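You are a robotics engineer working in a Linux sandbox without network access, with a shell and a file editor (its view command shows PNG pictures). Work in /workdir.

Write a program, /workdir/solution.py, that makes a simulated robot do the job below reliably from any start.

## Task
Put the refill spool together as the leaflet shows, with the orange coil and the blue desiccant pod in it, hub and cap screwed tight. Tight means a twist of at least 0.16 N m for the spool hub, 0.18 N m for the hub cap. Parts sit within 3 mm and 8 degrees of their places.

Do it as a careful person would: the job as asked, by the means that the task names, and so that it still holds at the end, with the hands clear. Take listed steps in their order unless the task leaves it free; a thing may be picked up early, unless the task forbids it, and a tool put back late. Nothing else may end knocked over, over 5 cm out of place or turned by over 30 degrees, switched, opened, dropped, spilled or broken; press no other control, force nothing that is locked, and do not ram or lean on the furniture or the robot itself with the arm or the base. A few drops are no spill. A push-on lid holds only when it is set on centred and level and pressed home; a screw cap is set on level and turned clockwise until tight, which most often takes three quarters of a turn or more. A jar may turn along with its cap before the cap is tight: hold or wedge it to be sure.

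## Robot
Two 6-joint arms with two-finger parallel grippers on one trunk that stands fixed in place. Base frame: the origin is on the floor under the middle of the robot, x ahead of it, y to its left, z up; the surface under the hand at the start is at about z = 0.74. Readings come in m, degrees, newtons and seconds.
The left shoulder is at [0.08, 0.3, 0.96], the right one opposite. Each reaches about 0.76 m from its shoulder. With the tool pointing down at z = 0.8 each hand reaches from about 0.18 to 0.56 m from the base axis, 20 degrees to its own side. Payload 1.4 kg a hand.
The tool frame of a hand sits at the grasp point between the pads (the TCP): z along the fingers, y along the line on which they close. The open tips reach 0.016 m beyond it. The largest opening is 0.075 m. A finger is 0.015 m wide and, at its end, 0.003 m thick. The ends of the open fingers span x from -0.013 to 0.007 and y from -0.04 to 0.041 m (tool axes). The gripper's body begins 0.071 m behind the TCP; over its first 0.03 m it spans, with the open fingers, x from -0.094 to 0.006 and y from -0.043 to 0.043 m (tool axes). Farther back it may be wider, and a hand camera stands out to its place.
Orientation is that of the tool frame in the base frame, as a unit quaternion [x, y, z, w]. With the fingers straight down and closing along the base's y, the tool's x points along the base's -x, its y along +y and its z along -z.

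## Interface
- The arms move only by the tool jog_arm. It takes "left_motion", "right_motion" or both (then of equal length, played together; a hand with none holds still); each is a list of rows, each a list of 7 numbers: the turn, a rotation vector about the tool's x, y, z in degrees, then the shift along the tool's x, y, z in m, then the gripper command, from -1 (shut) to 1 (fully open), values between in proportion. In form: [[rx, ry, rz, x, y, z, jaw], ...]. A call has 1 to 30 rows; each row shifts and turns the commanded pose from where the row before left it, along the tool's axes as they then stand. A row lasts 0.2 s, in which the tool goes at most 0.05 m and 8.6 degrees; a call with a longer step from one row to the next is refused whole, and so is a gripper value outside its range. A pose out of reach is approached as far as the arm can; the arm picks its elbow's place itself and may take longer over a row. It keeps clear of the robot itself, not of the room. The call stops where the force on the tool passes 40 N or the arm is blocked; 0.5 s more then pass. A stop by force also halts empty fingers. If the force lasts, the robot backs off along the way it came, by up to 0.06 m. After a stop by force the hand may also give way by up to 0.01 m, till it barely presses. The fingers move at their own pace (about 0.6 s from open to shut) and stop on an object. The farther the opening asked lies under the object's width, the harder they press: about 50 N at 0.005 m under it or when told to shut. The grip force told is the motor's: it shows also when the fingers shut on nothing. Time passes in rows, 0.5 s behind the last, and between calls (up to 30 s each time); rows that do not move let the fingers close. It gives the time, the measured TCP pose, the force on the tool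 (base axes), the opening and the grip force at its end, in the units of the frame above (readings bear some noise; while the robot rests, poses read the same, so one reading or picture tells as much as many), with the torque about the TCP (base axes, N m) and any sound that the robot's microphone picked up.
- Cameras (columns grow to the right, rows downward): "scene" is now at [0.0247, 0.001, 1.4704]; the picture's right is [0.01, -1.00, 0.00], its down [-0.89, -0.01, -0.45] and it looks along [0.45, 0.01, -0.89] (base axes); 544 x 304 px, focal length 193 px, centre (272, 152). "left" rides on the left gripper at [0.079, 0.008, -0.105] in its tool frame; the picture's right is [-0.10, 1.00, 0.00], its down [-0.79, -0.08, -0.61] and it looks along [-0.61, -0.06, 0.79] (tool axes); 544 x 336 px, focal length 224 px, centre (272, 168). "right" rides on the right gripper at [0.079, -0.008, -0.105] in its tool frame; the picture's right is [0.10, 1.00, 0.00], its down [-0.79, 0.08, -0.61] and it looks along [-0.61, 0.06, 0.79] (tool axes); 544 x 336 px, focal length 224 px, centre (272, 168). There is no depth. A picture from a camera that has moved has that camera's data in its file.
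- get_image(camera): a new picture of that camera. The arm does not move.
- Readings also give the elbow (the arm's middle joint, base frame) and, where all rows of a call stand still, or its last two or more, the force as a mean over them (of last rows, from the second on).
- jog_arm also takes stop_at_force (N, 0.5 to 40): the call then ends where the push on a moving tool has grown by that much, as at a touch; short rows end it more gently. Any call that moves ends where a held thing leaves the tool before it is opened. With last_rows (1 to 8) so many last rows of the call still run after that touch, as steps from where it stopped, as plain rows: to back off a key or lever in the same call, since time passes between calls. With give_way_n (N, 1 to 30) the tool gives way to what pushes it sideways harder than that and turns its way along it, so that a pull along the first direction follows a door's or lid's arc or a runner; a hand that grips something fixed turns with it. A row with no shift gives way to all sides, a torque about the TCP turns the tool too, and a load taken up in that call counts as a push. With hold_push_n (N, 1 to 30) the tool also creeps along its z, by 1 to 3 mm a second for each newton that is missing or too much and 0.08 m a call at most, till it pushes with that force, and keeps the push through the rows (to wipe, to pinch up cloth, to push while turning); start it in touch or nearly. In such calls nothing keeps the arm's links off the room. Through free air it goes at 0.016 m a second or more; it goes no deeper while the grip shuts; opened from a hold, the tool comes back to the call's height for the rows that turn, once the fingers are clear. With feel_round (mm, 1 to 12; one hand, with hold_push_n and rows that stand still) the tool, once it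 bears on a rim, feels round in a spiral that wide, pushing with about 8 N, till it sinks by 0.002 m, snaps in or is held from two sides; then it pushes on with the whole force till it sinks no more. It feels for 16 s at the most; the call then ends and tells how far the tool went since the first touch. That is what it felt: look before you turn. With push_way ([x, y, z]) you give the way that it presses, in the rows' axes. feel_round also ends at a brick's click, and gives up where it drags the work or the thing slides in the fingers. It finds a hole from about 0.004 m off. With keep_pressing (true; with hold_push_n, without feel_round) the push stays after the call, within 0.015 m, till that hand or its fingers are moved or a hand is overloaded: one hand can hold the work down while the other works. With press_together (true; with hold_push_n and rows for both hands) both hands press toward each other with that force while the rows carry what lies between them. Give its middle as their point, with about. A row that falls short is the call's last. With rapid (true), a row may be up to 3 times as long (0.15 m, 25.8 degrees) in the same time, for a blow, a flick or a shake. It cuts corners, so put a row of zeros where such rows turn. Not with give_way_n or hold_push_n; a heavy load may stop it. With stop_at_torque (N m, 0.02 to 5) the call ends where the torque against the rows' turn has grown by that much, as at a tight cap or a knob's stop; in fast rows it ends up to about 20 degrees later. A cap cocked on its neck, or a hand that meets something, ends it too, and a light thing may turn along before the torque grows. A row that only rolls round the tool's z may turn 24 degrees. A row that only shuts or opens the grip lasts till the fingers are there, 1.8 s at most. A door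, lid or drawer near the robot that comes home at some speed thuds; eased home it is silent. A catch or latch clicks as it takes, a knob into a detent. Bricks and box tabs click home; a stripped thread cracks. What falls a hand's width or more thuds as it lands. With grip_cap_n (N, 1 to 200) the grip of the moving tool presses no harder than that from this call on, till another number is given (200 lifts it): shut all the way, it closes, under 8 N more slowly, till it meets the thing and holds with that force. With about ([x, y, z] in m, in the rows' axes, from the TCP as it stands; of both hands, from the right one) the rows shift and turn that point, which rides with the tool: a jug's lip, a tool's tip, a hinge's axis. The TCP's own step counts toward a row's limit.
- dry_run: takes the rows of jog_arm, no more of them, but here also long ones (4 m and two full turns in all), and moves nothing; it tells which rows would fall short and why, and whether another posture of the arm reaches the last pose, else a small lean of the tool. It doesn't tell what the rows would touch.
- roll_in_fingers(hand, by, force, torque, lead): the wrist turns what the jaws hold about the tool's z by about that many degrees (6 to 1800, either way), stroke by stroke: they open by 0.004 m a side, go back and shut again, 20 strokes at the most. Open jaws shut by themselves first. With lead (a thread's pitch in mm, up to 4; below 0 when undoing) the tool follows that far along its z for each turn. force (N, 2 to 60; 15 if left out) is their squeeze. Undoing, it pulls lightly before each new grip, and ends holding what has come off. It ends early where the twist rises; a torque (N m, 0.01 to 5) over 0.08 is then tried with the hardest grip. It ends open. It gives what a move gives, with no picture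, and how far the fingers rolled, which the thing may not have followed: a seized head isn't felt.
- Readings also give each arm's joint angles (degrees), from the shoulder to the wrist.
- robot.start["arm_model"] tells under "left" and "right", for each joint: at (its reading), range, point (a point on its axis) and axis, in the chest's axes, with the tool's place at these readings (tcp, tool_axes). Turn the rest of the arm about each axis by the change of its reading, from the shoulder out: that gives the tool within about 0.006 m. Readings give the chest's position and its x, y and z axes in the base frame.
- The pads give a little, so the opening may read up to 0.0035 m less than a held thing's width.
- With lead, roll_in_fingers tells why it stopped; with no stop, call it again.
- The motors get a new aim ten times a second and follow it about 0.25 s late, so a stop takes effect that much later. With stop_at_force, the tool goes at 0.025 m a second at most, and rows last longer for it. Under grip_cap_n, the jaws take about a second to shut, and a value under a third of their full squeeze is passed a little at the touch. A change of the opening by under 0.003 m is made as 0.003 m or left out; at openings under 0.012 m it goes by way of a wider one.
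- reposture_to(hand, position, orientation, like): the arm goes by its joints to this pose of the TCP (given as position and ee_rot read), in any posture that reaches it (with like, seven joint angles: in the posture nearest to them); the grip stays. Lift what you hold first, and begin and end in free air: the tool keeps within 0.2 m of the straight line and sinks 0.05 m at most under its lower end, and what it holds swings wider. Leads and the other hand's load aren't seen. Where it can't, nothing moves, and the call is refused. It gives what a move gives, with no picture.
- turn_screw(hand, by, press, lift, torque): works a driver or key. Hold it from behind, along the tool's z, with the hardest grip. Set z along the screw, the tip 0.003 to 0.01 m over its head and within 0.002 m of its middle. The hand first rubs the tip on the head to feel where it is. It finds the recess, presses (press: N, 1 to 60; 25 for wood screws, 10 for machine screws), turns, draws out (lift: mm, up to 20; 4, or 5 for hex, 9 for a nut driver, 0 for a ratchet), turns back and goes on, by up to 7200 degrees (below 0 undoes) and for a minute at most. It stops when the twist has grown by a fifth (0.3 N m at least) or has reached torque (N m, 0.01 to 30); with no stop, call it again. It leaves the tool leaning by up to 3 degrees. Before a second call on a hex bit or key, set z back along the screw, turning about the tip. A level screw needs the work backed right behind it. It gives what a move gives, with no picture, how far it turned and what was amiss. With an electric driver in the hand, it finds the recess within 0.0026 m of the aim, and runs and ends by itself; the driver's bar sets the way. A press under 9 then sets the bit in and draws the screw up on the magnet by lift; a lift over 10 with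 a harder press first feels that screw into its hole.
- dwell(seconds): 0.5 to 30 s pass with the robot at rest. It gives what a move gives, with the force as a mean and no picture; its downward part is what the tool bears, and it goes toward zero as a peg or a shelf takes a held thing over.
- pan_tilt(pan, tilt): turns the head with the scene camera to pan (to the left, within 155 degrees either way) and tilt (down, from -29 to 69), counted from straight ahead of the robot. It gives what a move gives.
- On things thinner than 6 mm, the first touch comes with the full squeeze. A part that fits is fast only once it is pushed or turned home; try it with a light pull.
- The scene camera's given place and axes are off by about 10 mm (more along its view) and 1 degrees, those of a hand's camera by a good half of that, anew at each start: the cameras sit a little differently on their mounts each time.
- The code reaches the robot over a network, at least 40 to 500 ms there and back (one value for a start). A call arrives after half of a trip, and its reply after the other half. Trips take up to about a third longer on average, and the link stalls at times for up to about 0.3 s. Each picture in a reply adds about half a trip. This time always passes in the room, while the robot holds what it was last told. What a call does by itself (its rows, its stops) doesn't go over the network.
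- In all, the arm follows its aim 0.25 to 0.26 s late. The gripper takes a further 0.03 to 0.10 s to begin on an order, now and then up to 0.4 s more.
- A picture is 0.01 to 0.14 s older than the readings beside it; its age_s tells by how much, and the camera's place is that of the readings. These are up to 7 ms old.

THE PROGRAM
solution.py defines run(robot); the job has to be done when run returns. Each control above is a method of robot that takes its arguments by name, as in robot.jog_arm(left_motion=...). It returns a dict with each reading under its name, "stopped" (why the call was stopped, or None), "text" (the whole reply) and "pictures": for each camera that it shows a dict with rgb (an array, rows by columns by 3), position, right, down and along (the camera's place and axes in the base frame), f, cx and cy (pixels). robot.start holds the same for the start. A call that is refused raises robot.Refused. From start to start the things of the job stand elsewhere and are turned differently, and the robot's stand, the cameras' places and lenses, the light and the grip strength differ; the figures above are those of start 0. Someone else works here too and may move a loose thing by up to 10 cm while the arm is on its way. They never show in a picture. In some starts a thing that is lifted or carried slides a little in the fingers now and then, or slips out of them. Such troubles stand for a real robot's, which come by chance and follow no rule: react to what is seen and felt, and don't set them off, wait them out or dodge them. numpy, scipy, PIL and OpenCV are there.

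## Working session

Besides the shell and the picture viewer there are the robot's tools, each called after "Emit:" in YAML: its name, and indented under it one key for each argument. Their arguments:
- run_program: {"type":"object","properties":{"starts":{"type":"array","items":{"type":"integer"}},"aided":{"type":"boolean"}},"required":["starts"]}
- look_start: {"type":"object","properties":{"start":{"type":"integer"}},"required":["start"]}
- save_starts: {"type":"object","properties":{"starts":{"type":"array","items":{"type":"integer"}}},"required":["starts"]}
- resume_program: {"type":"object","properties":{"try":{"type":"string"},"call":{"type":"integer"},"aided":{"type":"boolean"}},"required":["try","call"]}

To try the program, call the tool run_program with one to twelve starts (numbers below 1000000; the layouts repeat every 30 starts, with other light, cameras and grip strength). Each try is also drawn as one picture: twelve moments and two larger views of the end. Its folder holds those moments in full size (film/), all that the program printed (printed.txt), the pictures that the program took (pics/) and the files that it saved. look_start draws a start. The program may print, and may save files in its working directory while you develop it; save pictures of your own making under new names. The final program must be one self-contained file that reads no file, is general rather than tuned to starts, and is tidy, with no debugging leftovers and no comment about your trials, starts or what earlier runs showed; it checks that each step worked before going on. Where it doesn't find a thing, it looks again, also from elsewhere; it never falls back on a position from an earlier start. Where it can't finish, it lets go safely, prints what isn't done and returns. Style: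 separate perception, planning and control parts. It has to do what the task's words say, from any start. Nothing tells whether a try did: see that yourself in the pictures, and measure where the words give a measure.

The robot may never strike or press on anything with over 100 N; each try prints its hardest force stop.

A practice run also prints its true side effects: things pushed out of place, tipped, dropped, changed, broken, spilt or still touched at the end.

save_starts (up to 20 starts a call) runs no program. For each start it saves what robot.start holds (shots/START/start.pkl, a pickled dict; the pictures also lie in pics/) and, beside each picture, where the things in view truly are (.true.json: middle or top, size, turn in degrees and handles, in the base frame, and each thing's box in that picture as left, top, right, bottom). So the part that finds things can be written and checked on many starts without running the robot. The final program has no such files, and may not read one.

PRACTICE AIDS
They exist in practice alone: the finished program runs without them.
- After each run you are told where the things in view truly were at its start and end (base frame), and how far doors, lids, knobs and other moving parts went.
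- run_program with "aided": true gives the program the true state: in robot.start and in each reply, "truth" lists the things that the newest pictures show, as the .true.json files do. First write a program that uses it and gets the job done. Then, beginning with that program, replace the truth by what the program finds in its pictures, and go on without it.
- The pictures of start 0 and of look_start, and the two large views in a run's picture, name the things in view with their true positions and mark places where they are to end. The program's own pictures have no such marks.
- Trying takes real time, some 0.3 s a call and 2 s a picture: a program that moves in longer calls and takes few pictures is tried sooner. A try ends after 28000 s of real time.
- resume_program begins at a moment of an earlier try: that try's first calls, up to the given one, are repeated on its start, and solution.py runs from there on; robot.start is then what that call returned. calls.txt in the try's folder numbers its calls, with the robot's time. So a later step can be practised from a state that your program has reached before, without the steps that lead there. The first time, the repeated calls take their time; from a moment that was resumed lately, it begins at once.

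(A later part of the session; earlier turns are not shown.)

View /workdir/tmp/all.png

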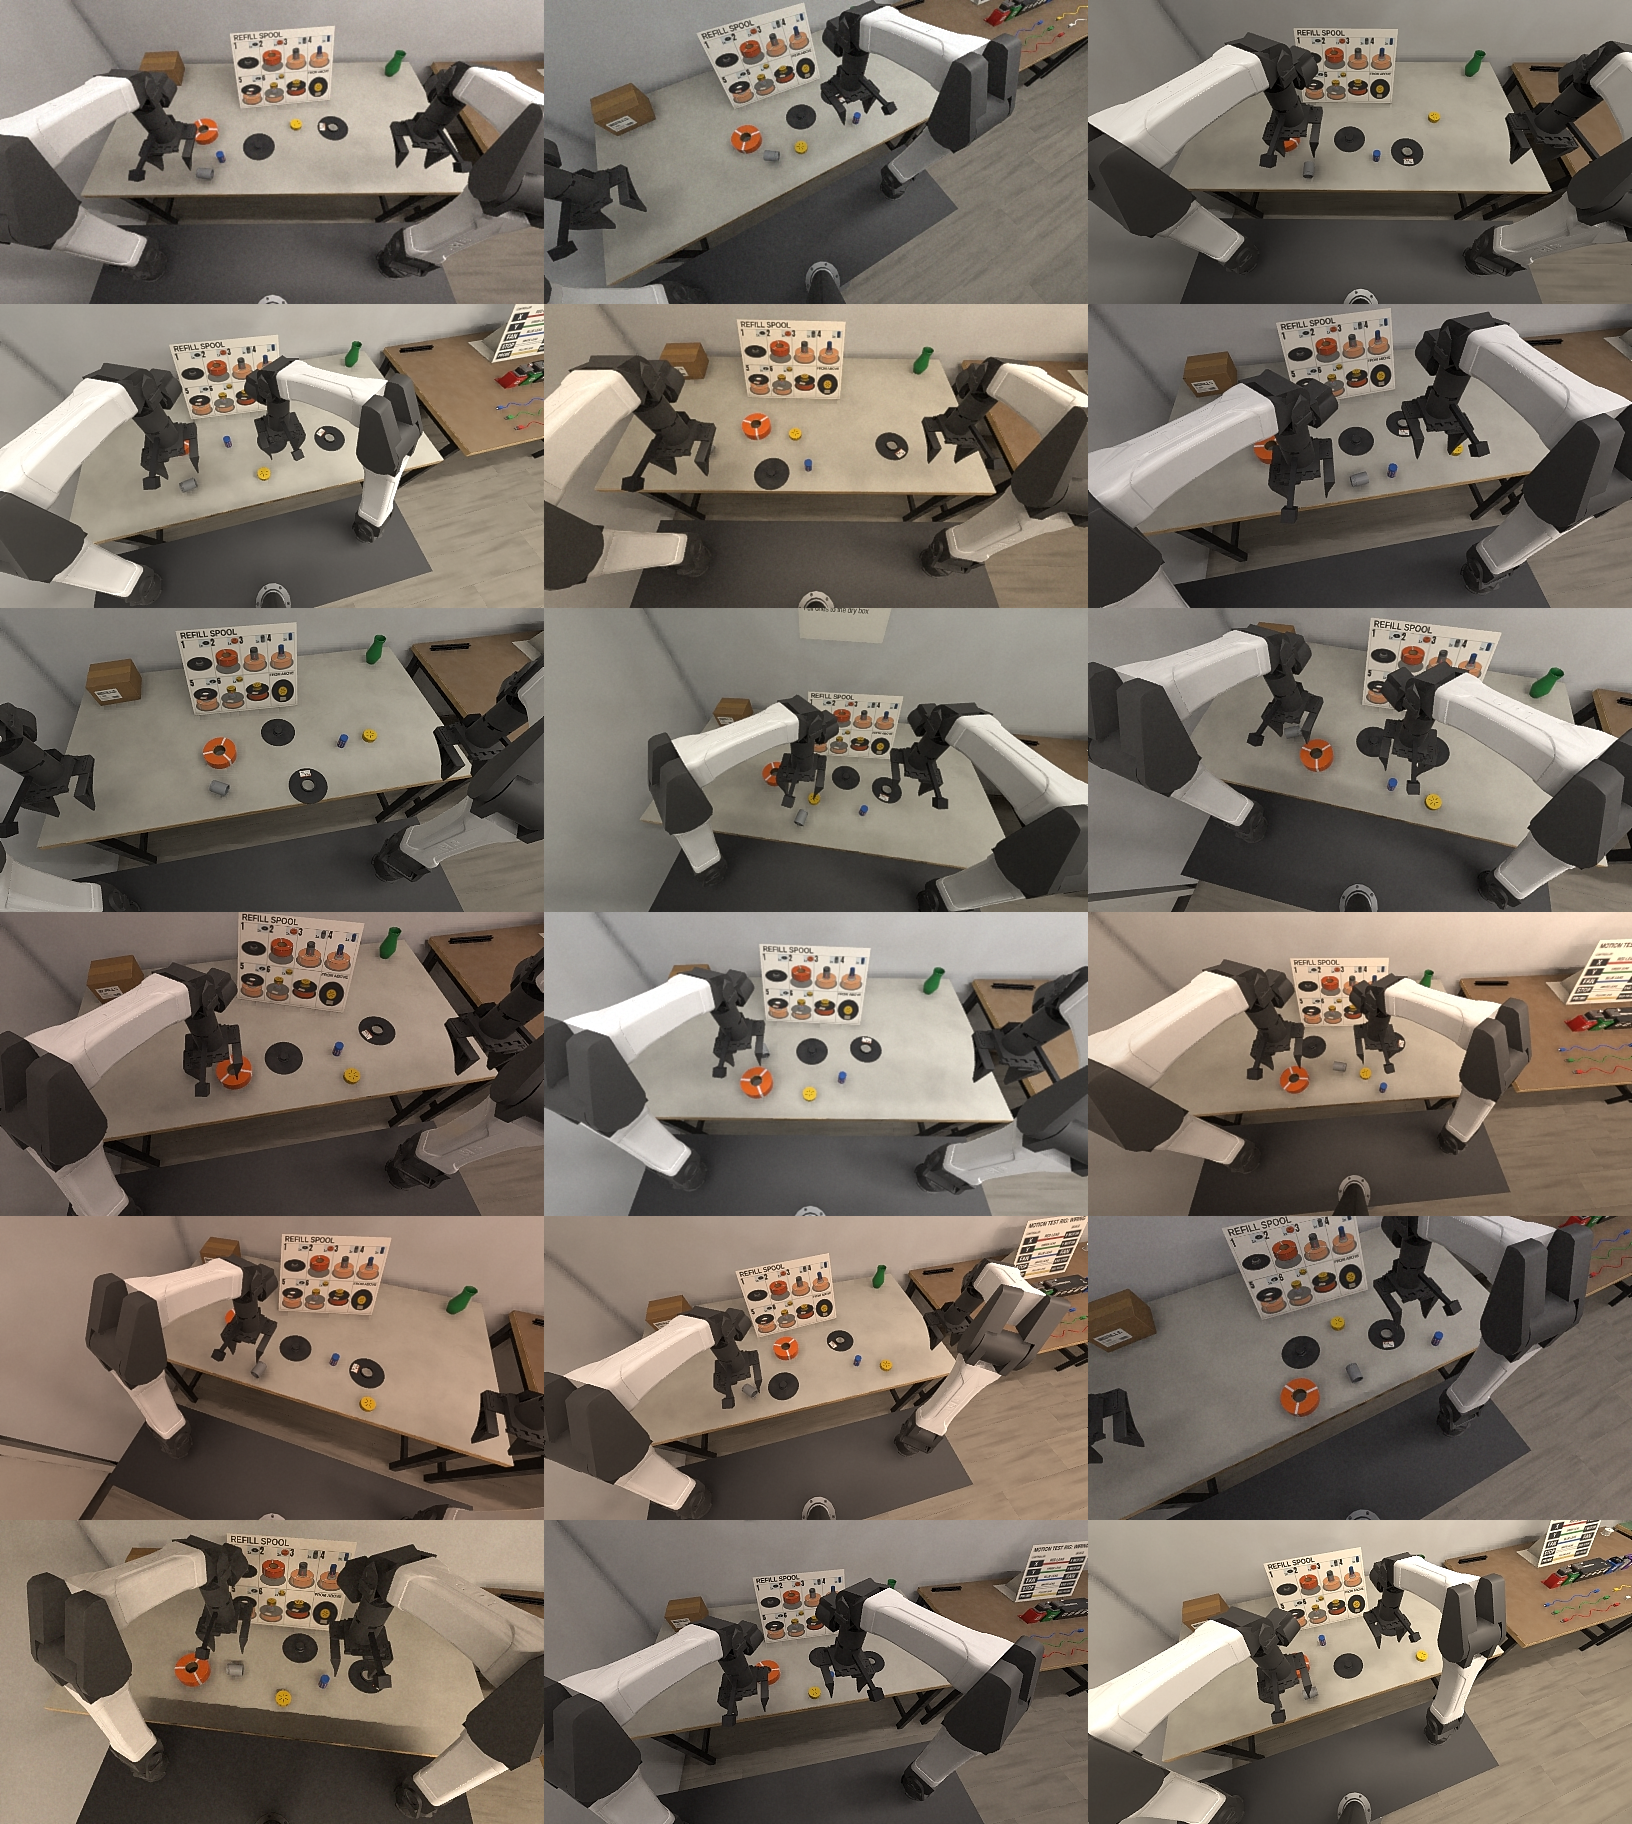

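```bash
cd /workdir; cat > lib0.py <<'EOF'
import numpy as np, pickle, time
from scipy.spatial.transform import Rotation as Rot
np.set_printoptions(precision=4, suppress=True, linewidth=200)
def unit(v):
    v=np.asarray(v,float); return v/np.linalg.norm(v)
def down(yaw=0., pitch=0.):
    """tool down; yaw about base z (deg); pitch>0 leans the fingers forward"""
    R0=np.array([[-1,0,0],[0,1,0],[0,0,-1.]])
    return Rot.from_euler('z',yaw,degrees=True).as_matrix()@Rot.from_euler('y',-pitch,degrees=True).as_matrix()@R0
class Bot:
    def __init__(s,robot):
        s.r=robot; s.last=robot.start; s.log=[]; s.jaw={'left':1.,'right':1.}
        s.truth={}
        s.note(robot.start,'start')
    def note(s,rep,tag):
        for t in rep.get('truth',[]) or []:
            s.truth[t['name']]=t
        if 'left_position' in rep: s.last=rep
        s.log.append((tag,rep))
        return rep
    def save(s):
        pickle.dump(s.log,open('log.pkl','wb'))
    def pose(s,h):
        return np.array(s.last[h+'_position']),Rot.from_quat(s.last[h+'_ee_rot']).as_matrix()
    def rows(s,p0,R0,p1,R1,jaw,step=0.04,astep=8.0):
        rv=Rot.from_matrix(R0.T@R1).as_rotvec(degrees=True)
        n=int(max(1,np.ceil(np.linalg.norm(p1-p0)/step),np.ceil(np.linalg.norm(rv)/astep)))
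        out=[];R=R0
        for i in range(n):
            out.append(list(rv/n)+list(R.T@(p1-p0)/n)+[jaw])
            R=R@Rot.from_rotvec(rv/n,degrees=True).as_matrix()
        return [[float(x) for x in r] for r in out]
    def move(s,h,p,R,jaw=None,step=0.04,**kw):
        if jaw is not None: s.jaw[h]=jaw
        p0,R0=s.pose(h)
        rows=s.rows(p0,R0,np.array(p,float),R,s.jaw[h],step)
        for i in range(0,len(rows),30):
            rep=s.note(s.r.jog_arm(**{h+'_motion':rows[i:i+30]},**kw),'move')
        p1,R1=s.pose(h)
        print(h,'to',np.array(p),'err mm',(p1-p)*1000,'rot',Rot.from_matrix(R1@R.T).as_rotvec(degrees=True).round(1),'stop',rep['stopped'],'F',rep[h+'_contact_force'],'q',rep[h+'_joint angles'],'t',rep['time'],list(rep.get('pictures',{})))
        return rep
    def pic(s,cam,tag=''):
        rep=s.note(s.r.get_image(camera=cam),'pic '+tag)
        return rep
EOF
cat > exp1.py <<'EOF'
def run(robot):
    b=Bot(robot)
    print([m for m in dir(robot) if not m.startswith('_')])
    print(robot.start.get('truth'))
    T=dict(b.truth)
    try:
        r=b.move('left',[0.40,0.25,0.95],down())
        print(r['text'])
        r=b.move('left',[0.40,0.25,0.95],down())
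        r=b.move('left',[0.40,0.25,0.95],down())
        r=b.pic('left'); print(r['text'], r.keys())
        b.move('left',[0.40,0.25,0.85],down()); b.pic('left','base')
        b.move('left',[0.40,0.25,0.80],down()); b.pic('left','base')
        b.move('left',[0.40,0.20,0.95],down())
        b.move('left',[0.55,0.058,0.85],down()); b.pic('left','hub')
        b.move('left',[0.535,0.058,0.80],down()); b.pic('left','hub')
        b.move('left',[0.51,0.045,0.79],down(15,25)); b.pic('left','hub')
        b.move('left',[0.55,0.058,0.86],down(0,0))
        b.move('left',[0.56,0.06,0.80],down(-75,0)); b.pic('left','hub')
        b.move('left',[0.55,0.058,0.9],down(0,0))
        b.move('left',[0.62,0.06,0.90],down(0,25)); b.pic('left','leaflet')
        b.move('left',[0.64,0.08,0.88],down(0,25)); b.pic('left','leaflet')
        b.move('left',[0.64,0.08,0.80],down(0,25)); b.pic('left','leaflet')
        b.move('left',[0.62,0.0,0.90],down(0,25)); 
        b.move('left',[0.64,-0.05,0.88],down(0,25)); b.pic('left','leaflet')
        b.move('left',[0.64,-0.05,0.83],down(0,25)); b.pic('left','leaflet')
        b.move('left',[0.55,0.0,0.90],down(0,0))
        b.move('left',[0.383,0.004,0.83],down(0,0)); b.pic('left','coil')
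        b.move('left',[0.40,0.25,0.95],down())
        b.move('right',[0.531,-0.299,0.85],down()); b.pic('right','flange')
        b.move('right',[0.531,-0.299,0.79],down()); b.pic('right','flange')
        b.move('right',[0.47,-0.299,0.775],down(0,25)); b.pic('right','flange')
        b.move('right',[0.45,-0.25,0.85],down())
        b.move('right',[0.371,-0.229,0.79],down()); b.pic('right','cap')
        b.move('right',[0.45,-0.25,0.85],down())
        b.move('right',[0.52,-0.041,0.83],down()); b.pic('right','pod')
        b.move('right',[0.45,-0.25,0.9],down())
    finally:
        b.save()
EOF
cat lib0.py exp1.py > solution.py
```

```text
(no output)
```

Emit:
run_program:
  starts: [0]
  aided: true

```text
start 0: the program ran to its end; ended at 42 s after 47 calls; force stops 0; side effects: none; picture: runs/004_start0/film.png
truly, at the start (base frame, m): spool base middle [0.409, 0.25, 0.748], turned 29.0 degrees; filament coil middle [0.383, 0.004, 0.757], turned -120.0 degrees; desiccant pod middle [0.542, -0.041, 0.765], turned -4.0 degrees; top flange middle [0.531, -0.299, 0.746], turned 125.0 degrees; spool hub middle [0.56, 0.058, 0.76], turned -165.0 degrees; hub cap middle [0.371, -0.229, 0.75], turned -69.0 degrees
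truly, at the end (base frame, m): spool base middle [0.409, 0.25, 0.748], turned 29.0 degrees; filament coil middle [0.383, 0.004, 0.757], turned -120.0 degrees; desiccant pod middle [0.542, -0.041, 0.765], turned -4.0 degrees; top flange middle [0.582, -0.33, 0.746], turned 125.0 degrees; spool hub middle [0.56, 0.058, 0.76], turned -165.0 degrees; hub cap middle [0.371, -0.229, 0.75], turned -69.0 degrees
] rot [ 2.  14.7  5.5] stop None F [-3.2, 0.7, -1.4] q [27.1, 74.9, 0.0, 17.7, 79.9, 97.8, 31.5] t 18.0 []
left to [0.64 0.08 0.8 ] err mm [-112.9  -16.4   36.2] rot [ 1.4 13.   4.8] stop None F [0.9, -0.8, -0.4] q [26.9, 75.6, 0.0, 15.4, 79.7, 97.9, 30.7] t 19.3 []
left to [0.62 0.   0.9 ] err mm [-91.3  63.6 -66.5] rot [ 1.3 12.9  4.5] stop None F [0.1, -0.9, -2.0] q [26.9, 76.7, 0.0, 13.9, 79.9, 97.9, 30.4] t 20.5 []
left to [ 0.64 -0.05  0.88] err mm [-109.3  112.3  -43.9] rot [ 1.1 12.2  4.5] stop None F [0.2, -0.4, -3.2] q [26.9, 76.6, 0.0, 13.5, 79.7, 97.9, 30.4] t 21.4 []
left to [ 0.64 -0.05  0.83] err mm [-109.4  112.2    4.6] rot [ 1.2 12.4  4.5] stop None F [0.8, 0.1, -2.0] q [26.9, 76.5, 0.0, 14.1, 79.3, 97.9, 30.4] t 22.6 []
left to [0.55 0.   0.9 ] err mm [-19.4  62.  -65.3] rot [  2.1 -12.6   4.1] stop None F [0.3, -0.1, -2.2] q [26.9, 76.4, 0.0, 14.2, 79.3, 97.9, 30.4] t 23.8 []
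left to [0.383 0.004 0.83 ] err mm [3.3 7.  3.5] rot [ 1.1 -0.5 -1.7] stop None F [5.7, -5.5, -1.2] q [38.5, 51.0, 0.0, 64.6, 64.8, 91.2, 36.9] t 25.4 []
left to [0.4  0.25 0.95] err mm [ -4.7  -6.1 -11.4] rot [-0.9 -0.6  3.1] stop None F [1.0, -0.1, -0.7] q [7.7, 24.3, 0.0, 84.3, 70.7, 89.2, 10.8] t 27.8 []
right to [ 0.531 -0.299  0.85 ] err mm [ 4.4 -3.3  2.9] rot [-0.2 -1.8  0.6] stop None F [-9.1, -1.2, -1.8] q [-0.1, 66.0, 0.0, 31.6, 80.6, 90.2, -0.7] t 30.2 []
right to [ 0.531 -0.299  0.79 ] err mm [-9.2 -1.7 12.7] rot [-0.2  1.6 -0.3] stop None F [0.0, -0.1, 1.4] q [-0.1, 66.2, 0.0, 43.1, 72.2, 90.2, 0.3] t 31.6 []
right to [ 0.47  -0.299  0.775] err mm [-15.7  -0.3 -17.8] rot [ 0.1  5.1 -0.3] stop None F [0.9, -2.0, 4.2] q [0.1, 35.6, 0.0, 112.6, 11.9, 90.1, 0.4] t 33.5 []
right to [ 0.45 -0.25  0.85] err mm [34.8  4.3 10.7] rot [  1.1 -11.6   0.8] stop None F [-5.1, -0.6, 0.8] q [6.7, 37.0, 0.0, 81.9, 49.4, 90.1, 5.9] t 35.1 []
right to [ 0.371 -0.229  0.79 ] err mm [-37.4  -2.4   0.7] rot [-1.8  9.2  0.1] stop None F [3.7, 0.7, -1.7] q [12.1, 33.9, 0.0, 108.7, 46.8, 89.8, 12.0] t 36.7 []
right to [ 0.45 -0.25  0.85] err mm [ 9.5  4.  13.3] rot [ 0.8 -5.  -1.6] stop None F [-5.1, -0.2, 0.9] q [6.7, 37.5, 0.0, 80.6, 56.8, 89.8, 8.4] t 38.4 []
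right to [ 0.52  -0.041  0.83 ] err mm [-16.2 -52.7   7. ] rot [ 1.4 -1.6  1.4] stop None F [-4.5, -2.7, 0.1] q [22.9, 73.4, 0.0, 20.5, 84.1, 89.4, 21.4] t 40.1 []
right to [ 0.45 -0.25  0.9 ] err mm [-8.4  1.8 -4.8] rot [-0.3  3.6 -2.4] stop None F [6.6, -0.1, 0.5] q [6.6, 40.8, 0.0, 69.2, 73.5, 89.9, 9.0] t 42.1 []
```

```bash
cd /workdir; ls runs/004_start0 runs/004_start0/pics; cut -c1-260 runs/004_start0/printed.txt | head -90; cat runs/004_start0/calls.txt | head -20
```

```text
runs/004_start0:
calls.txt
film
film.png
log.pkl
pics
printed.txt
solution.py

runs/004_start0/pics:
000_left.json
000_left.png
000_right.json
000_right.png
000_scene.json
000_scene.png
004_left.json
004_left.png
006_left.json
006_left.png
009_left.json
009_left.png
012_left.json
012_left.png
014_left.json
014_left.png
017_left.json
017_left.png
020_left.json
020_left.png
023_left.json
023_left.png
026_left.json
026_left.png
028_left.json
028_left.png
031_left.json
031_left.png
033_left.json
033_left.png
037_left.json
037_left.png
041_right.json
041_right.png
043_right.json
043_right.png
045_right.json
045_right.png
049_right.json
049_right.png
052_right.json
052_right.png
['Refused', 'start']
[{'name': 'spool base', 'centre': [0.409, 0.25, 0.748], 'size': [0.131, 0.131, 0.017], 'yaw': 29.0, 'tilt': 0, 'foot_top_z': [0.74, 0.757]}, {'name': 'filament coil', 'centre': [0.383, 0.004, 0.757], 'size': [0.114, 0.114, 0.034], 'yaw': -120.0, 'tilt': 0, 'fo
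left to [0.4  0.25 0.95] err mm [0.5 3.3 1. ] rot [ 0.  -1.4 -1.1] stop None F [-4.6, 0.0, -1.6] q [7.2, 24.5, 0.0, 81.0, 73.1, 90.2, 6.0] t 1.1 []
time: 1.1
left_position: [0.4005, 0.2533, 0.951]
left_ee_rot: [0.01, 1.0, 0.0, 0.012]
left_contact_force: [-4.6, 0.0, -1.6]
left_wrist_torque: [0.04, -0.03, -0.08]
left_finger_gap: 0.0751
left_finger_force: 0.0
left_joint angles: [7.2, 24.5, 0.0, 81.0, 73.1, 90.2, 6.0]
left_elbow: [0.1891, 0.2839, 1.1999]
right_position: [0.2966, -0.4046, 0.9745]
right_ee_rot: [0.004, 1.0, -0.003, -0.009]
right_contact_force: [-0.8, 0.1, -1.1]
right_wrist_torque: [-0.01, 0.01, 0.0]
right_finger_gap: 0.0751
right_finger_force: 0.1
right_joint angles: [-20.1, 6.7, 0.0, 98.9, 75.2, 90.7, -19.6]
right_elbow: [0.108, -0.318, 1.2221]
left joints allow a turn about the tool's z of: [130.0, -110.0]
chest position: [-0.0, -0.0002, 0.9601]
chest axes: [[1.0, 0.0, 0.0], [0.0, 1.0, 0.0], [0.0, 0.0, 1.0]]
head pan, tilt: [0.9, 63.2]
left to [0.4  0.25 0.95] err mm [-0.5  0.6  0.8] rot [0.1 0.3 0.6] stop None F [-6.5, 1.3, -2.7] q [7.3, 26.1, 0.0, 79.1, 75.2, 90.1, 8.0] t 1.9 []
left to [0.4  0.25 0.95] err mm [-1.2  0.3  0.9] rot [0.1 0.6 0.9] stop None F [-4.9, 2.1, -1.1] q [7.3, 26.1, 0.0, 79.1, 75.4, 90.0, 8.2] t 2.9 []
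taken dict_keys(['stopped', 'text', 'taken', 'truth', 'pictures'])
left to [0.4  0.25 0.85] err mm [-3.9 -0.9  6.8] rot [0.3 1.7 0.6] stop None F [0.7, 0.5, 0.3] q [7.6, 30.8, 0.0, 94.1, 56.8, 90.0, 8.2] t 4.5 []
left to [0.4  0.25 0.8 ] err mm [ 0.2 -1.9 -1.9] rot [ 0.  -0.2  0.1] stop None F [-0.4, -0.1, 1.0] q [7.7, 35.7, 0.0, 100.6, 43.5, 90.1, 7.9] t 5.8 []
left to [0.4  0.2  0.95] err mm [  6.4   3.  -18.4] rot [-0.3 -1.1 -1.4] stop None F [-1.2, -0.4, -1.3] q [14.1, 28.6, 0.0, 79.5, 70.8, 89.9, 12.7] t 7.8 []
left to [0.55  0.058 0.85 ] err mm [-44.6  54.   49.4] rot [-2.5 -6.2 -0.8] stop None F [-9.5, 3.1, -4.4] q [21.0, 60.5, 0.0, 31.2, 81.6, 89.8, 20.2] t 9.3 []
left to [0.535 0.058 0.8  ] err mm [-15.9  41.5  74.6] rot [-3.1 -7.5 -0.5] stop None F [-10.0, 4.5, -5.5] q [21.7, 65.3, 0.0, 27.5, 79.1, 89.8, 21.2] t 10.5 []
left to [0.51  0.045 0.79 ] err mm [-64.3  22.8 -11.7] rot [ 4.6 14.5 -2.5] stop None F [5.7, -4.9, -2.9] q [32.4, 54.1, 0.0, 71.1, 51.5, 103.8, 42.7] t 12.1 []
left to [0.55  0.058 0.86 ] err mm [-17.8  -1.5  -3.5] rot [  1.  -14.7   8.9] stop None F [-4.5, 2.6, 0.0] q [27.2, 71.4, 0.0, 19.3, 77.2, 98.6, 35.3] t 13.8 []
left to [0.56 0.06 0.8 ] err mm [-31.2  -2.2  48. ] rot [ -7.6 -12.4  80.7] stop None F [-4.8, 1.6, 0.2] q [27.2, 72.3, 0.0, 19.4, 77.4, 97.9, 32.5] t 14.8 []
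left to [0.55  0.058 0.9  ] err mm [-24.3   1.6 -56.6] rot [  1.8 -12.4   5.5] stop None F [-8.9, 4.6, -2.2] q [27.2, 72.4, 0.0, 20.2, 77.4, 97.8, 32.2] t 16.0 []
left to [0.62 0.06 0.9 ] err mm [-93.9   0.6 -56.5] rot [ 0.8 12.6  5.6] stop None F [-8.8, 4.7, -1.9] q [27.2, 72.3, 0.0, 20.5, 77.3, 97.8, 31.8] t 16.9 []
left to [0.64 0.08 0.88] err mm [-119.8  -15.6  -47. ] rot [ 2.  14.7  5.5] stop None F [-3.2, 0.7, -1.4] q [27.1, 74.9, 0.0, 17.7, 79.9, 97.8, 31.5] t 18.0 []
left to [0.64 0.08 0.8 ] err mm [-112.9  -16.4   36.2] rot [ 1.4 13.   4.8] stop None F [0.9, -0.8, -0.4] q [26.9, 75.6, 0.0, 15.4, 79.7, 97.9, 30.7] t 19.3 []
left to [0.62 0.   0.9 ] err mm [-91.3  63.6 -66.5] rot [ 1.3 12.9  4.5] stop None F [0.1, -0.9, -2.0] q [26.9, 76.7, 0.0, 13.9, 79.9, 97.9, 30.4] t 20.5 []
left to [ 0.64 -0.05  0.88] err mm [-109.3  112.3  -43.9] rot [ 1.1 12.2  4.5] stop None F [0.2, -0.4, -3.2] q [26.9, 76.6, 0.0, 13.5, 79.7, 97.9, 30.4] t 21.4 []
left to [ 0.64 -0.05  0.83] err mm [-109.4  112.2    4.6] rot [ 1.2 12.4  4.5] stop None F [0.8, 0.1, -2.0] q [26.9, 76.5, 0.0, 14.1, 79.3, 97.9, 30.4] t 22.6 []
left to [0.55 0.   0.9 ] err mm [-19.4  62.  -65.3] rot [  2.1 -12.6   4.1] stop None F [0.3, -0.1, -2.2] q [26.9, 76.4, 0.0, 14.2, 79.3, 97.9, 30.4] t 23.8 []
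left to [0.383 0.004 0.83 ] err mm [3.3 7.  3.5] rot [ 1.1 -0.5 -1.7] stop None F [5.7, -5.5, -1.2] q [38.5, 51.0, 0.0, 64.6, 64.8, 91.2, 36.9] t 25.4 []
left to [0.4  0.25 0.95] err mm [ -4.7  -6.1 -11.4] rot [-0.9 -0.6  3.1] stop None F [1.0, -0.1, -0.7] q [7.7, 24.3, 0.0, 84.3, 70.7, 89.2, 10.8] t 27.8 []
right to [ 0.531 -0.299  0.85 ] err mm [ 4.4 -3.3  2.9] rot [-0.2 -1.8  0.6] stop None F [-9.1, -1.2, -1.8] q [-0.1, 66.0, 0.0, 31.6, 80.6, 90.2, -0.7] t 30.2 []
right to [ 0.531 -0.299  0.79 ] err mm [-9.2 -1.7 12.7] rot [-0.2  1.6 -0.3] stop None F [0.0, -0.1, 1.4] q [-0.1, 66.2, 0.0, 43.1, 72.2, 90.2, 0.3] t 31.6 []
right to [ 0.47  -0.299  0.775] err mm [-15.7  -0.3 -17.8] rot [ 0.1  5.1 -0.3] stop None F [0.9, -2.0, 4.2] q [0.1, 35.6, 0.0, 112.6, 11.9, 90.1, 0.4] t 33.5 []
right to [ 0.45 -0.25  0.85] err mm [34.8  4.3 10.7] rot [  1.1 -11.6   0.8] stop None F [-5.1, -0.6, 0.8] q [6.7, 37.0, 0.0, 81.9, 49.4, 90.1, 5.9] t 35.1 []
right to [ 0.371 -0.229  0.79 ] err mm [-37.4  -2.4   0.7] rot [-1.8  9.2  0.1] stop None F [3.7, 0.7, -1.7] q [12.1, 33.9, 0.0, 108.7, 46.8, 89.8, 12.0] t 36.7 []
right to [ 0.45 -0.25  0.85] err mm [ 9.5  4.  13.3] rot [ 0.8 -5.  -1.6] stop None F [-5.1, -0.2, 0.9] q [6.7, 37.5, 0.0, 80.6, 56.8, 89.8, 8.4] t 38.4 []
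right to [ 0.52  -0.041  0.83 ] err mm [-16.2 -52.7   7. ] rot [ 1.4 -1.6  1.4] stop None F [-4.5, -2.7, 0.1] q [22.9, 73.4, 0.0, 20.5, 84.1, 89.4, 21.4] t 40.1 []
right to [ 0.45 -0.25  0.9 ] err mm [-8.4  1.8 -4.8] rot [-0.3  3.6 -2.4] stop None F [6.6, -0.1, 0.5] q [6.6, 40.8, 0.0, 69.2, 73.5, 89.9, 9.0] t 42.1 []
1 1.1 s jog_arm
2 1.9 s jog_arm
3 2.9 s jog_arm
4 3.0 s get_image
5 4.5 s jog_arm
6 4.6 s get_image
7 5.8 s jog_arm
8 6.0 s get_image
9 7.8 s jog_arm
10 9.3 s jog_arm
11 9.5 s get_image
12 10.5 s jog_arm
13 10.7 s get_image
14 12.1 s jog_arm
15 12.3 s get_image
16 13.8 s jog_arm
17 14.8 s jog_arm
18 15.0 s get_image
19 16.0 s jog_arm
20 16.9 s jog_arm
```

View /workdir/runs/004_start0/film.png

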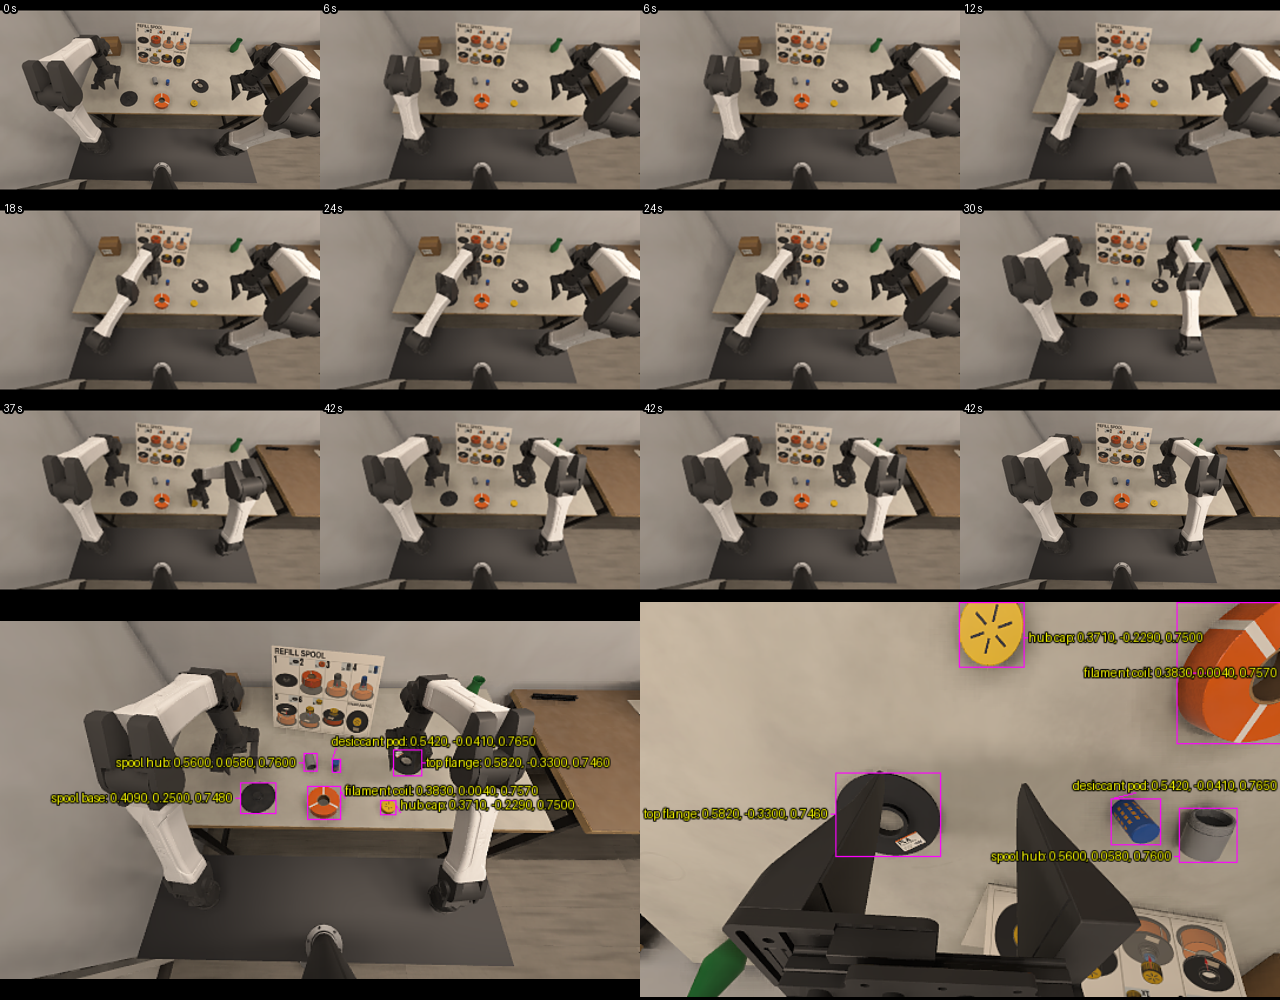

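```bash
cd /workdir; cat > mont.py <<'EOF'
import sys,cv2,numpy as np
def mont(ims,cols,out,scale=1,labels=None):
    ims=[cv2.resize(i,None,fx=scale,fy=scale,interpolation=cv2.INTER_CUBIC) if scale!=1 else i.copy() for i in ims]
    H=max(i.shape[0] for i in ims);W=max(i.shape[1] for i in ims)
    rows=(len(ims)+cols-1)//cols
    M=np.zeros((rows*H,cols*W,3),np.uint8)
    for k,i in enumerate(ims):
        if labels: cv2.putText(i,str(labels[k]),(4,14),0,0.5,(0,255,255),1)
        M[k//cols*H:k//cols*H+i.shape[0],k%cols*W:k%cols*W+i.shape[1]]=i
    cv2.imwrite(out,M)
if __name__=='__main__':
    cols=int(sys.argv[1]);sc=float(sys.argv[2]);fs=sys.argv[3:]
    mont([cv2.imread(f) for f in fs],cols,'tmp/m.png',sc,[f.split('/')[-1] for f in fs])
EOF
cd runs/004_start0/pics; P=$PWD; cd /workdir; python3 mont.py 3 1 $P/{006_left,009_left,012_left,014_left,017_left,020_left,023_left,037_left,041_right,043_right,045_right,049_right,052_right}.png
```

```text
(no output)
```

View /workdir/tmp/m.png

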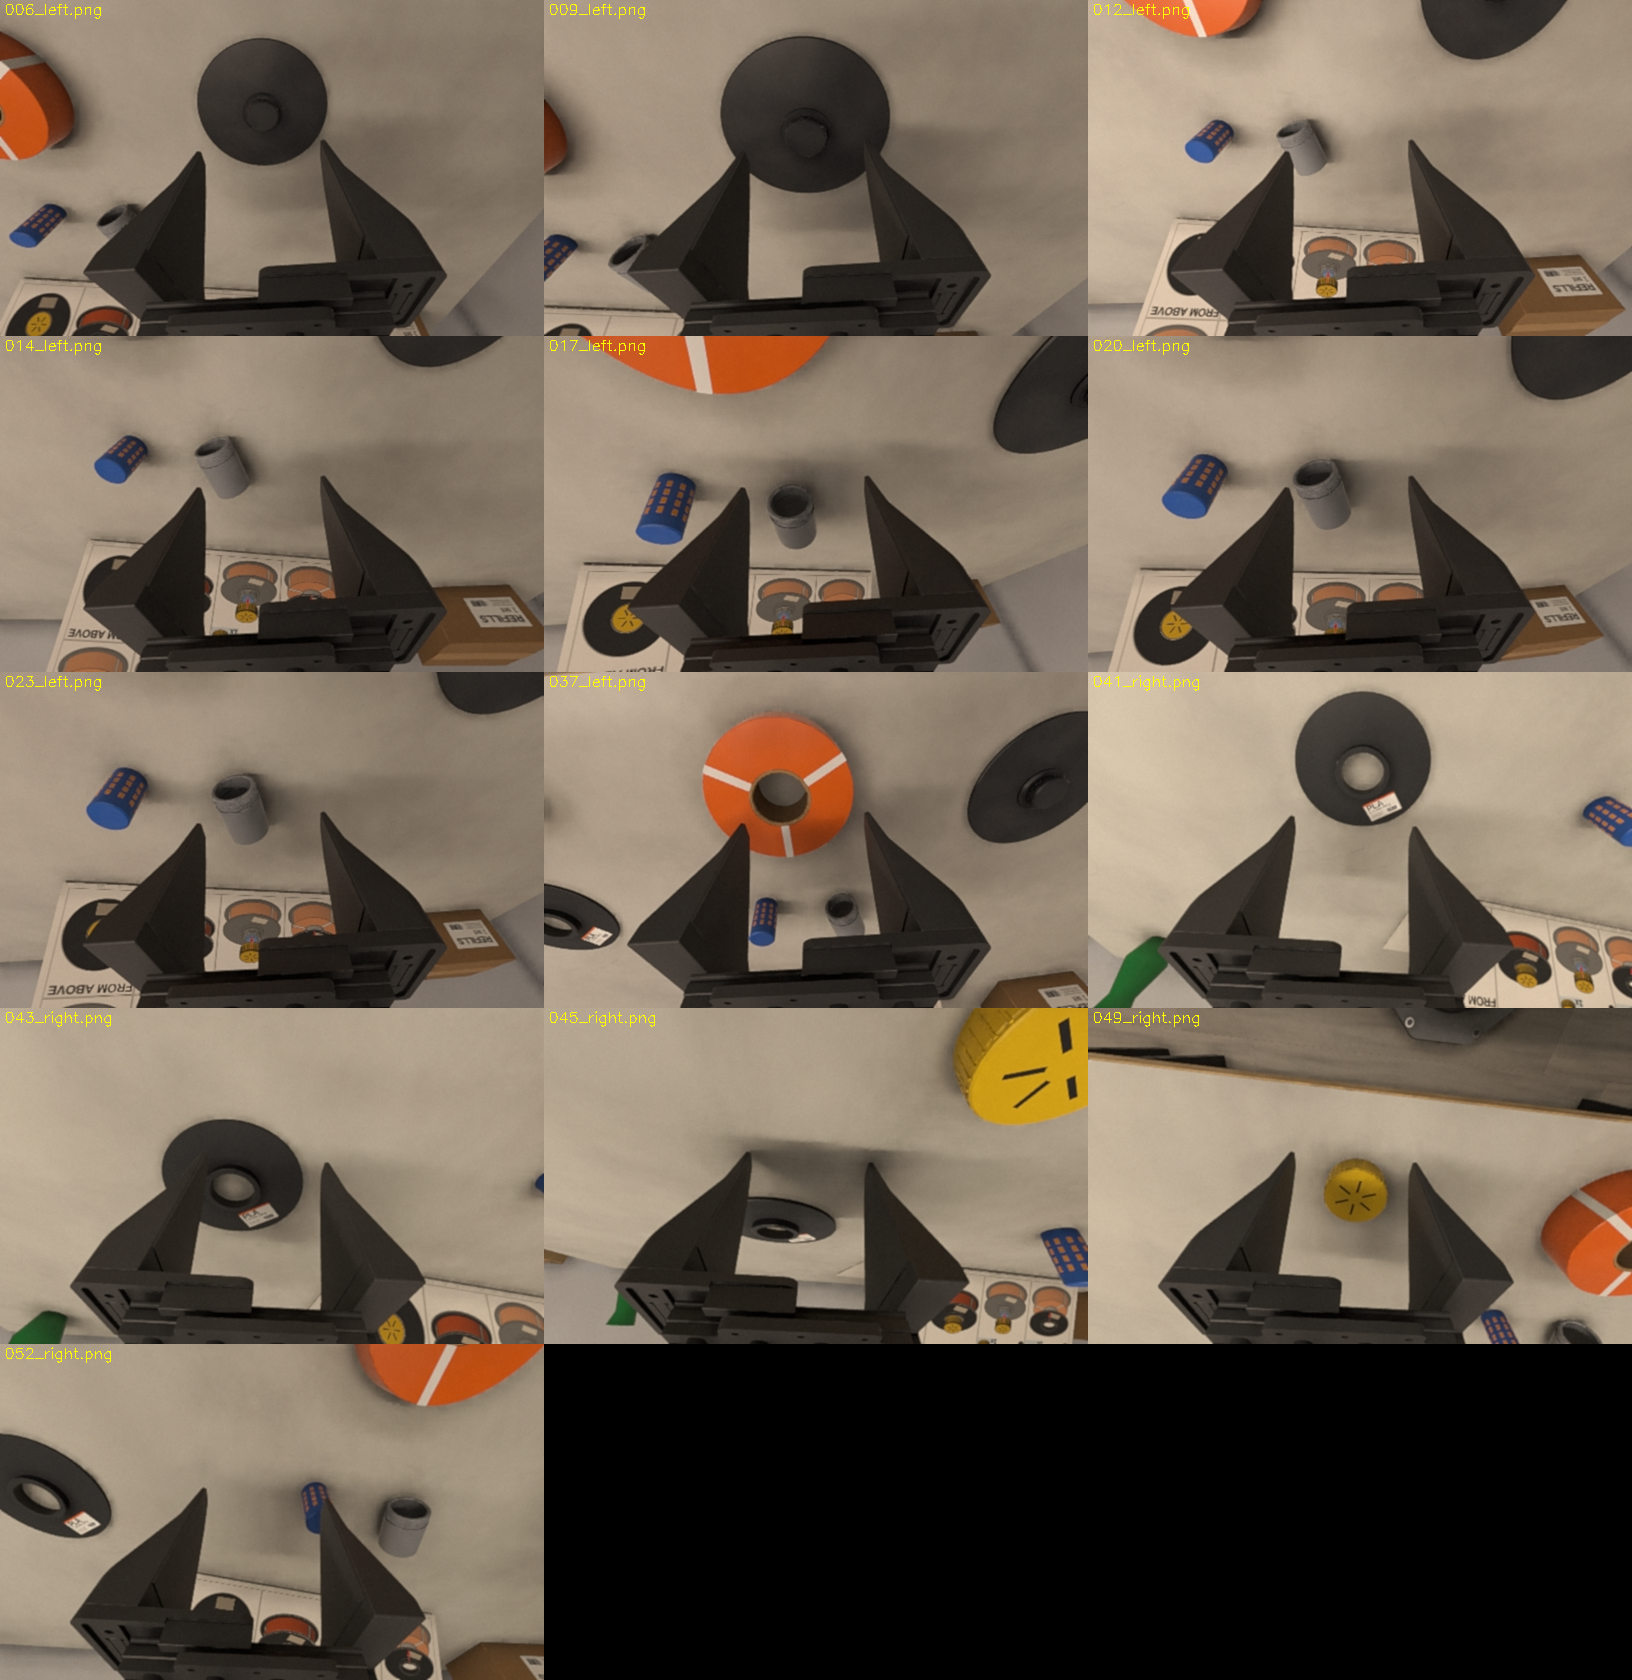

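```bash
cd /workdir; cat > kin0.py <<'EOF'
import numpy as np, pickle
from scipy.spatial.transform import Rotation as Rot
def fk_model(m,q):
    R=np.eye(3);t=np.zeros(3)
    for i in range(7):
        a=np.array(m['axis'][i])
        if np.linalg.norm(a)<0.5: continue
        a=a/np.linalg.norm(a);p=np.array(m['point'][i])
        Ri=Rot.from_rotvec(a*np.radians(q[i]-m['at'][i])).as_matrix()
        t=t+R@(p-Ri@p);R=R@Ri
    return R@np.array(m['tcp'])+t,R@np.array(m['tool_axes']).T,R,t
EOF
python3 -c "
from kin0 import *
np.set_printoptions(precision=4, suppress=True, linewidth=200)
for st in [0,1,5]:
  s=pickle.load(open(f'shots/{st}/start.pkl','rb'))
  for h in ['left','right']:
    m=s['arm_model'][h]
    q0=[0,0,0,90,90,90,0]
    print(st,h)
    R=np.eye(3);t=np.zeros(3)
    for i in range(7):
        a=np.array(m['axis'][i])
        if np.linalg.norm(a)<0.5: continue
        p=np.array(m['point'][i])
        print('  ',i,R@p+t,R@a)
        Ri=Rot.from_rotvec(a/np.linalg.norm(a)*np.radians(q0[i]-m['at'][i])).as_matrix()
        t=t+R@(p-Ri@p);R=R@Ri
    print(fk_model(m,q0)[:2])
log=pickle.load(open('runs/004_start0/log.pkl','rb'))
m=log[0][1]['arm_model']
for tag,r in log:
    if 'left_position' in r:
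        o=[]
        for h in ['left','right']:
            p,R,_,_=fk_model(m[h],r[h+'_joint angles'])
            o+=list((p+r['chest position']-np.array(r[h+'_position']))*1000)+list(Rot.from_matrix(R@Rot.from_quat(r[h+'_ee_rot']).as_matrix().T).as_rotvec(degrees=True))
        print(np.round(o,1))
print(log[11][1]['text'])
" | head -120
```

```text
0 left
   0 [ 0.06    0.3    -0.0409] [ 0.  0. -1.]
   1 [ 0.08  0.3  -0.  ] [0.0001 1.     0.    ]
   3 [0.08  0.3   0.264] [0.0001 1.     0.    ]
   4 [0.325  0.2999 0.324 ] [ 0.0001  1.     -0.    ]
   5 [0.3645 0.2999 0.2501] [ 1.     -0.0001  0.0001]
   6 [0.325  0.3    0.2147] [0.     0.0001 1.    ]
(array([0.281 , 0.2999, 0.0837]), array([[-1.    , -0.    , -0.    ],
       [ 0.    ,  1.    , -0.0001],
       [ 0.    , -0.0001, -1.    ]]))
0 right
   0 [ 0.06   -0.3    -0.0409] [0. 0. 1.]
   1 [ 0.08 -0.3  -0.  ] [0. 1. 0.]
   3 [ 0.08  -0.3    0.264] [0. 1. 0.]
   4 [ 0.325  -0.2999  0.324 ] [0. 1. 0.]
   5 [ 0.3645 -0.3     0.25  ] [-1.  0.  0.]
   6 [ 0.3251 -0.3     0.2147] [ 0. -0. -1.]
(array([ 0.281 , -0.3   ,  0.0837]), array([[-1.    ,  0.0001,  0.    ],
       [ 0.0001,  1.    , -0.    ],
       [ 0.    ,  0.    , -1.    ]]))
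1 left
   0 [ 0.06    0.3    -0.0409] [ 0.  0. -1.]
   1 [0.08 0.3  0.  ] [0.0001 1.     0.    ]
   3 [0.08  0.3   0.264] [ 0.0001  1.     -0.    ]
   4 [0.325 0.3   0.324] [0.0001 1.     0.    ]
   5 [0.3645 0.3    0.25  ] [ 1.     -0.0001 -0.0002]
   6 [0.325  0.3    0.2147] [ 0.0002 -0.0001  1.    ]
(array([0.281 , 0.3   , 0.0837]), array([[-1.    ,  0.0001, -0.0002],
       [ 0.0001,  1.    ,  0.0001],
       [ 0.0001,  0.0001, -1.    ]]))
1 right
   0 [ 0.06   -0.3    -0.0409] [0. 0. 1.]
   1 [ 0.08 -0.3   0.  ] [0.0001 1.0001 0.    ]
   3 [ 0.08  -0.3    0.264] [ 0.0001  1.0001 -0.    ]
   4 [ 0.325 -0.3    0.324] [ 0.0001  1.0001 -0.    ]
   5 [ 0.3645 -0.3     0.25  ] [-1.      0.      0.0001]
   6 [ 0.3251 -0.3     0.2146] [-0.0001 -0.0001 -1.    ]
(array([ 0.281 , -0.3   ,  0.0836]), array([[-1.    ,  0.    , -0.0001],
       [ 0.    ,  1.    , -0.0001],
       [ 0.0001, -0.    , -1.    ]]))
5 left
   0 [ 0.06    0.3    -0.0409] [ 0.  0. -1.]
   1 [0.08 0.3  0.  ] [0.0001 1.     0.    ]
   3 [0.08  0.3   0.264] [ 0.0001  1.     -0.    ]
   4 [0.325 0.3   0.324] [0.0001 1.     0.    ]
   5 [0.3645 0.3    0.2499] [ 1.     -0.0001 -0.0002]
   6 [0.325  0.3    0.2147] [ 0.0002 -0.0001  1.    ]
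(array([0.2809, 0.3   , 0.0837]), array([[-1.    ,  0.0001, -0.0002],
       [ 0.0001,  1.    ,  0.0001],
       [ 0.0002, -0.    , -1.    ]]))
5 right
   0 [ 0.06   -0.3    -0.0409] [0. 0. 1.]
   1 [ 0.0801 -0.3    -0.    ] [0. 1. 0.]
   3 [ 0.08  -0.3    0.264] [0. 1. 0.]
   4 [ 0.325 -0.3    0.324] [ 0.  1. -0.]
   5 [ 0.3645 -0.3     0.2499] [-1.  0. -0.]
   6 [ 0.325  -0.3     0.2147] [ 0. -0. -1.]
(array([ 0.2811, -0.3   ,  0.0836]), array([[-1., -0.,  0.],
       [-0.,  1., -0.],
       [-0., -0., -1.]]))
[-0.  -0.1 -0.  -0.1  0.   0.2  0.1 -0.   0.2 -0.2 -0.  -0. ]
[ 0.  -0.7  0.3  0.  -0.  -0.1 -0.  -0.1  0.2 -0.  -0.  -0. ]
[ 0.  -0.3  0.   0.   0.   0.1 -0.  -0.2  0.2 -0.2 -0.  -0. ]
[-0.1 -0.3  0.1 -0.   0.  -0.  -0.  -0.2  0.2 -0.2 -0.  -0. ]
[-0.1 -0.5  0.1 -0.1 -0.   0.  -0.  -0.2  0.2 -0.2 -0.  -0. ]
[-0.1 -0.2  0.2  0.1  0.   0.1 -0.  -0.2  0.2 -0.2 -0.  -0. ]
[-0.1 -0.6  0.1 -0.   0.1 -0.  -0.  -0.1  0.2  0.1 -0.  -0. ]
[ 0.3 -0.3 -0.  -0.  -0.  -0.  -0.  -0.1  0.2  0.1 -0.  -0. ]
[ 0.  -0.3  0.1 -0.1 -0.  -0.1 -0.  -0.2  0.2  0.1 -0.  -0. ]
[ 0.2 -0.3  0.3 -0.   0.  -0.1 -0.  -0.2  0.2  0.1 -0.  -0. ]
[ 0.5 -0.   0.4  0.  -0.1  0.1 -0.  -0.2  0.2  0.1 -0.  -0. ]
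[ 0.1  0.3  0.4  0.  -0.  -0.1 -0.  -0.2  0.2  0.1 -0.  -0. ]
[ 0.4 -0.2  0.6 -0.  -0.1  0.1 -0.  -0.2  0.2  0.1 -0.  -0. ]
[-0.3 -0.7  0.1 -0.  -0.  -0.  -0.  -0.2  0.2  0.1 -0.  -0. ]
[-0.3 -0.3 -0.   0.  -0.  -0.  -0.  -0.2  0.2  0.1 -0.  -0. ]
[-0.  -0.2  0.5  0.   0.   0.1 -0.  -0.2  0.2  0.1 -0.  -0. ]
[-0.2 -0.7  0.   0.1 -0.   0.  -0.  -0.1  0.2  0.1 -0.  -0. ]
[-0.  -0.5  0.1 -0.   0.   0.  -0.  -0.1  0.2  0.1 -0.  -0. ]
[ 0.  -0.4 -0.1 -0.1  0.   0.  -0.  -0.1  0.2  0.1 -0.  -0. ]
[-0.1 -0.1  0.2  0.   0.   0.  -0.  -0.1  0.2  0.1 -0.  -0. ]
[-0.  -0.1  0.4  0.   0.   0.1 -0.  -0.1  0.2  0.1 -0.  -0. ]
[-0.1 -0.1  0.1  0.   0.   0.  -0.  -0.1  0.2  0.1 -0.  -0. ]
[-0.2 -0.2 -0.4 -0.   0.  -0.   0.1  0.1  0.1  0.   0.   0. ]
[ 0.3 -0.3  0.4 -0.1 -0.2 -0.   0.5 -0.7  0.5  0.  -0.1 -0.1]
[ 0.1 -0.3  0.3 -0.1 -0.2 -0.  -0.3 -0.2  0.  -0.   0.   0. ]
[ 0.2 -0.3  0.1 -0.1 -0.2 -0.  -0.  -0.4  0.2  0.  -0.  -0. ]
[ 0.2 -0.3 -0.  -0.1 -0.2 -0.   0.1 -0.2  0.3  0.1  0.1 -0. ]
[-0.3 -0.4 -0.1 -0.   0.1 -0.   0.  -0.2  0.6  0.1  0.  -0.1]
[-0.3 -0.5 -0.2 -0.   0.1 -0.  -0.3  0.2  0.3 -0.1 -0.   0.1]
[-0.3 -0.4 -0.4 -0.   0.1 -0.   0.2 -0.6  0.1 -0.  -0.1  0. ]
taken
```

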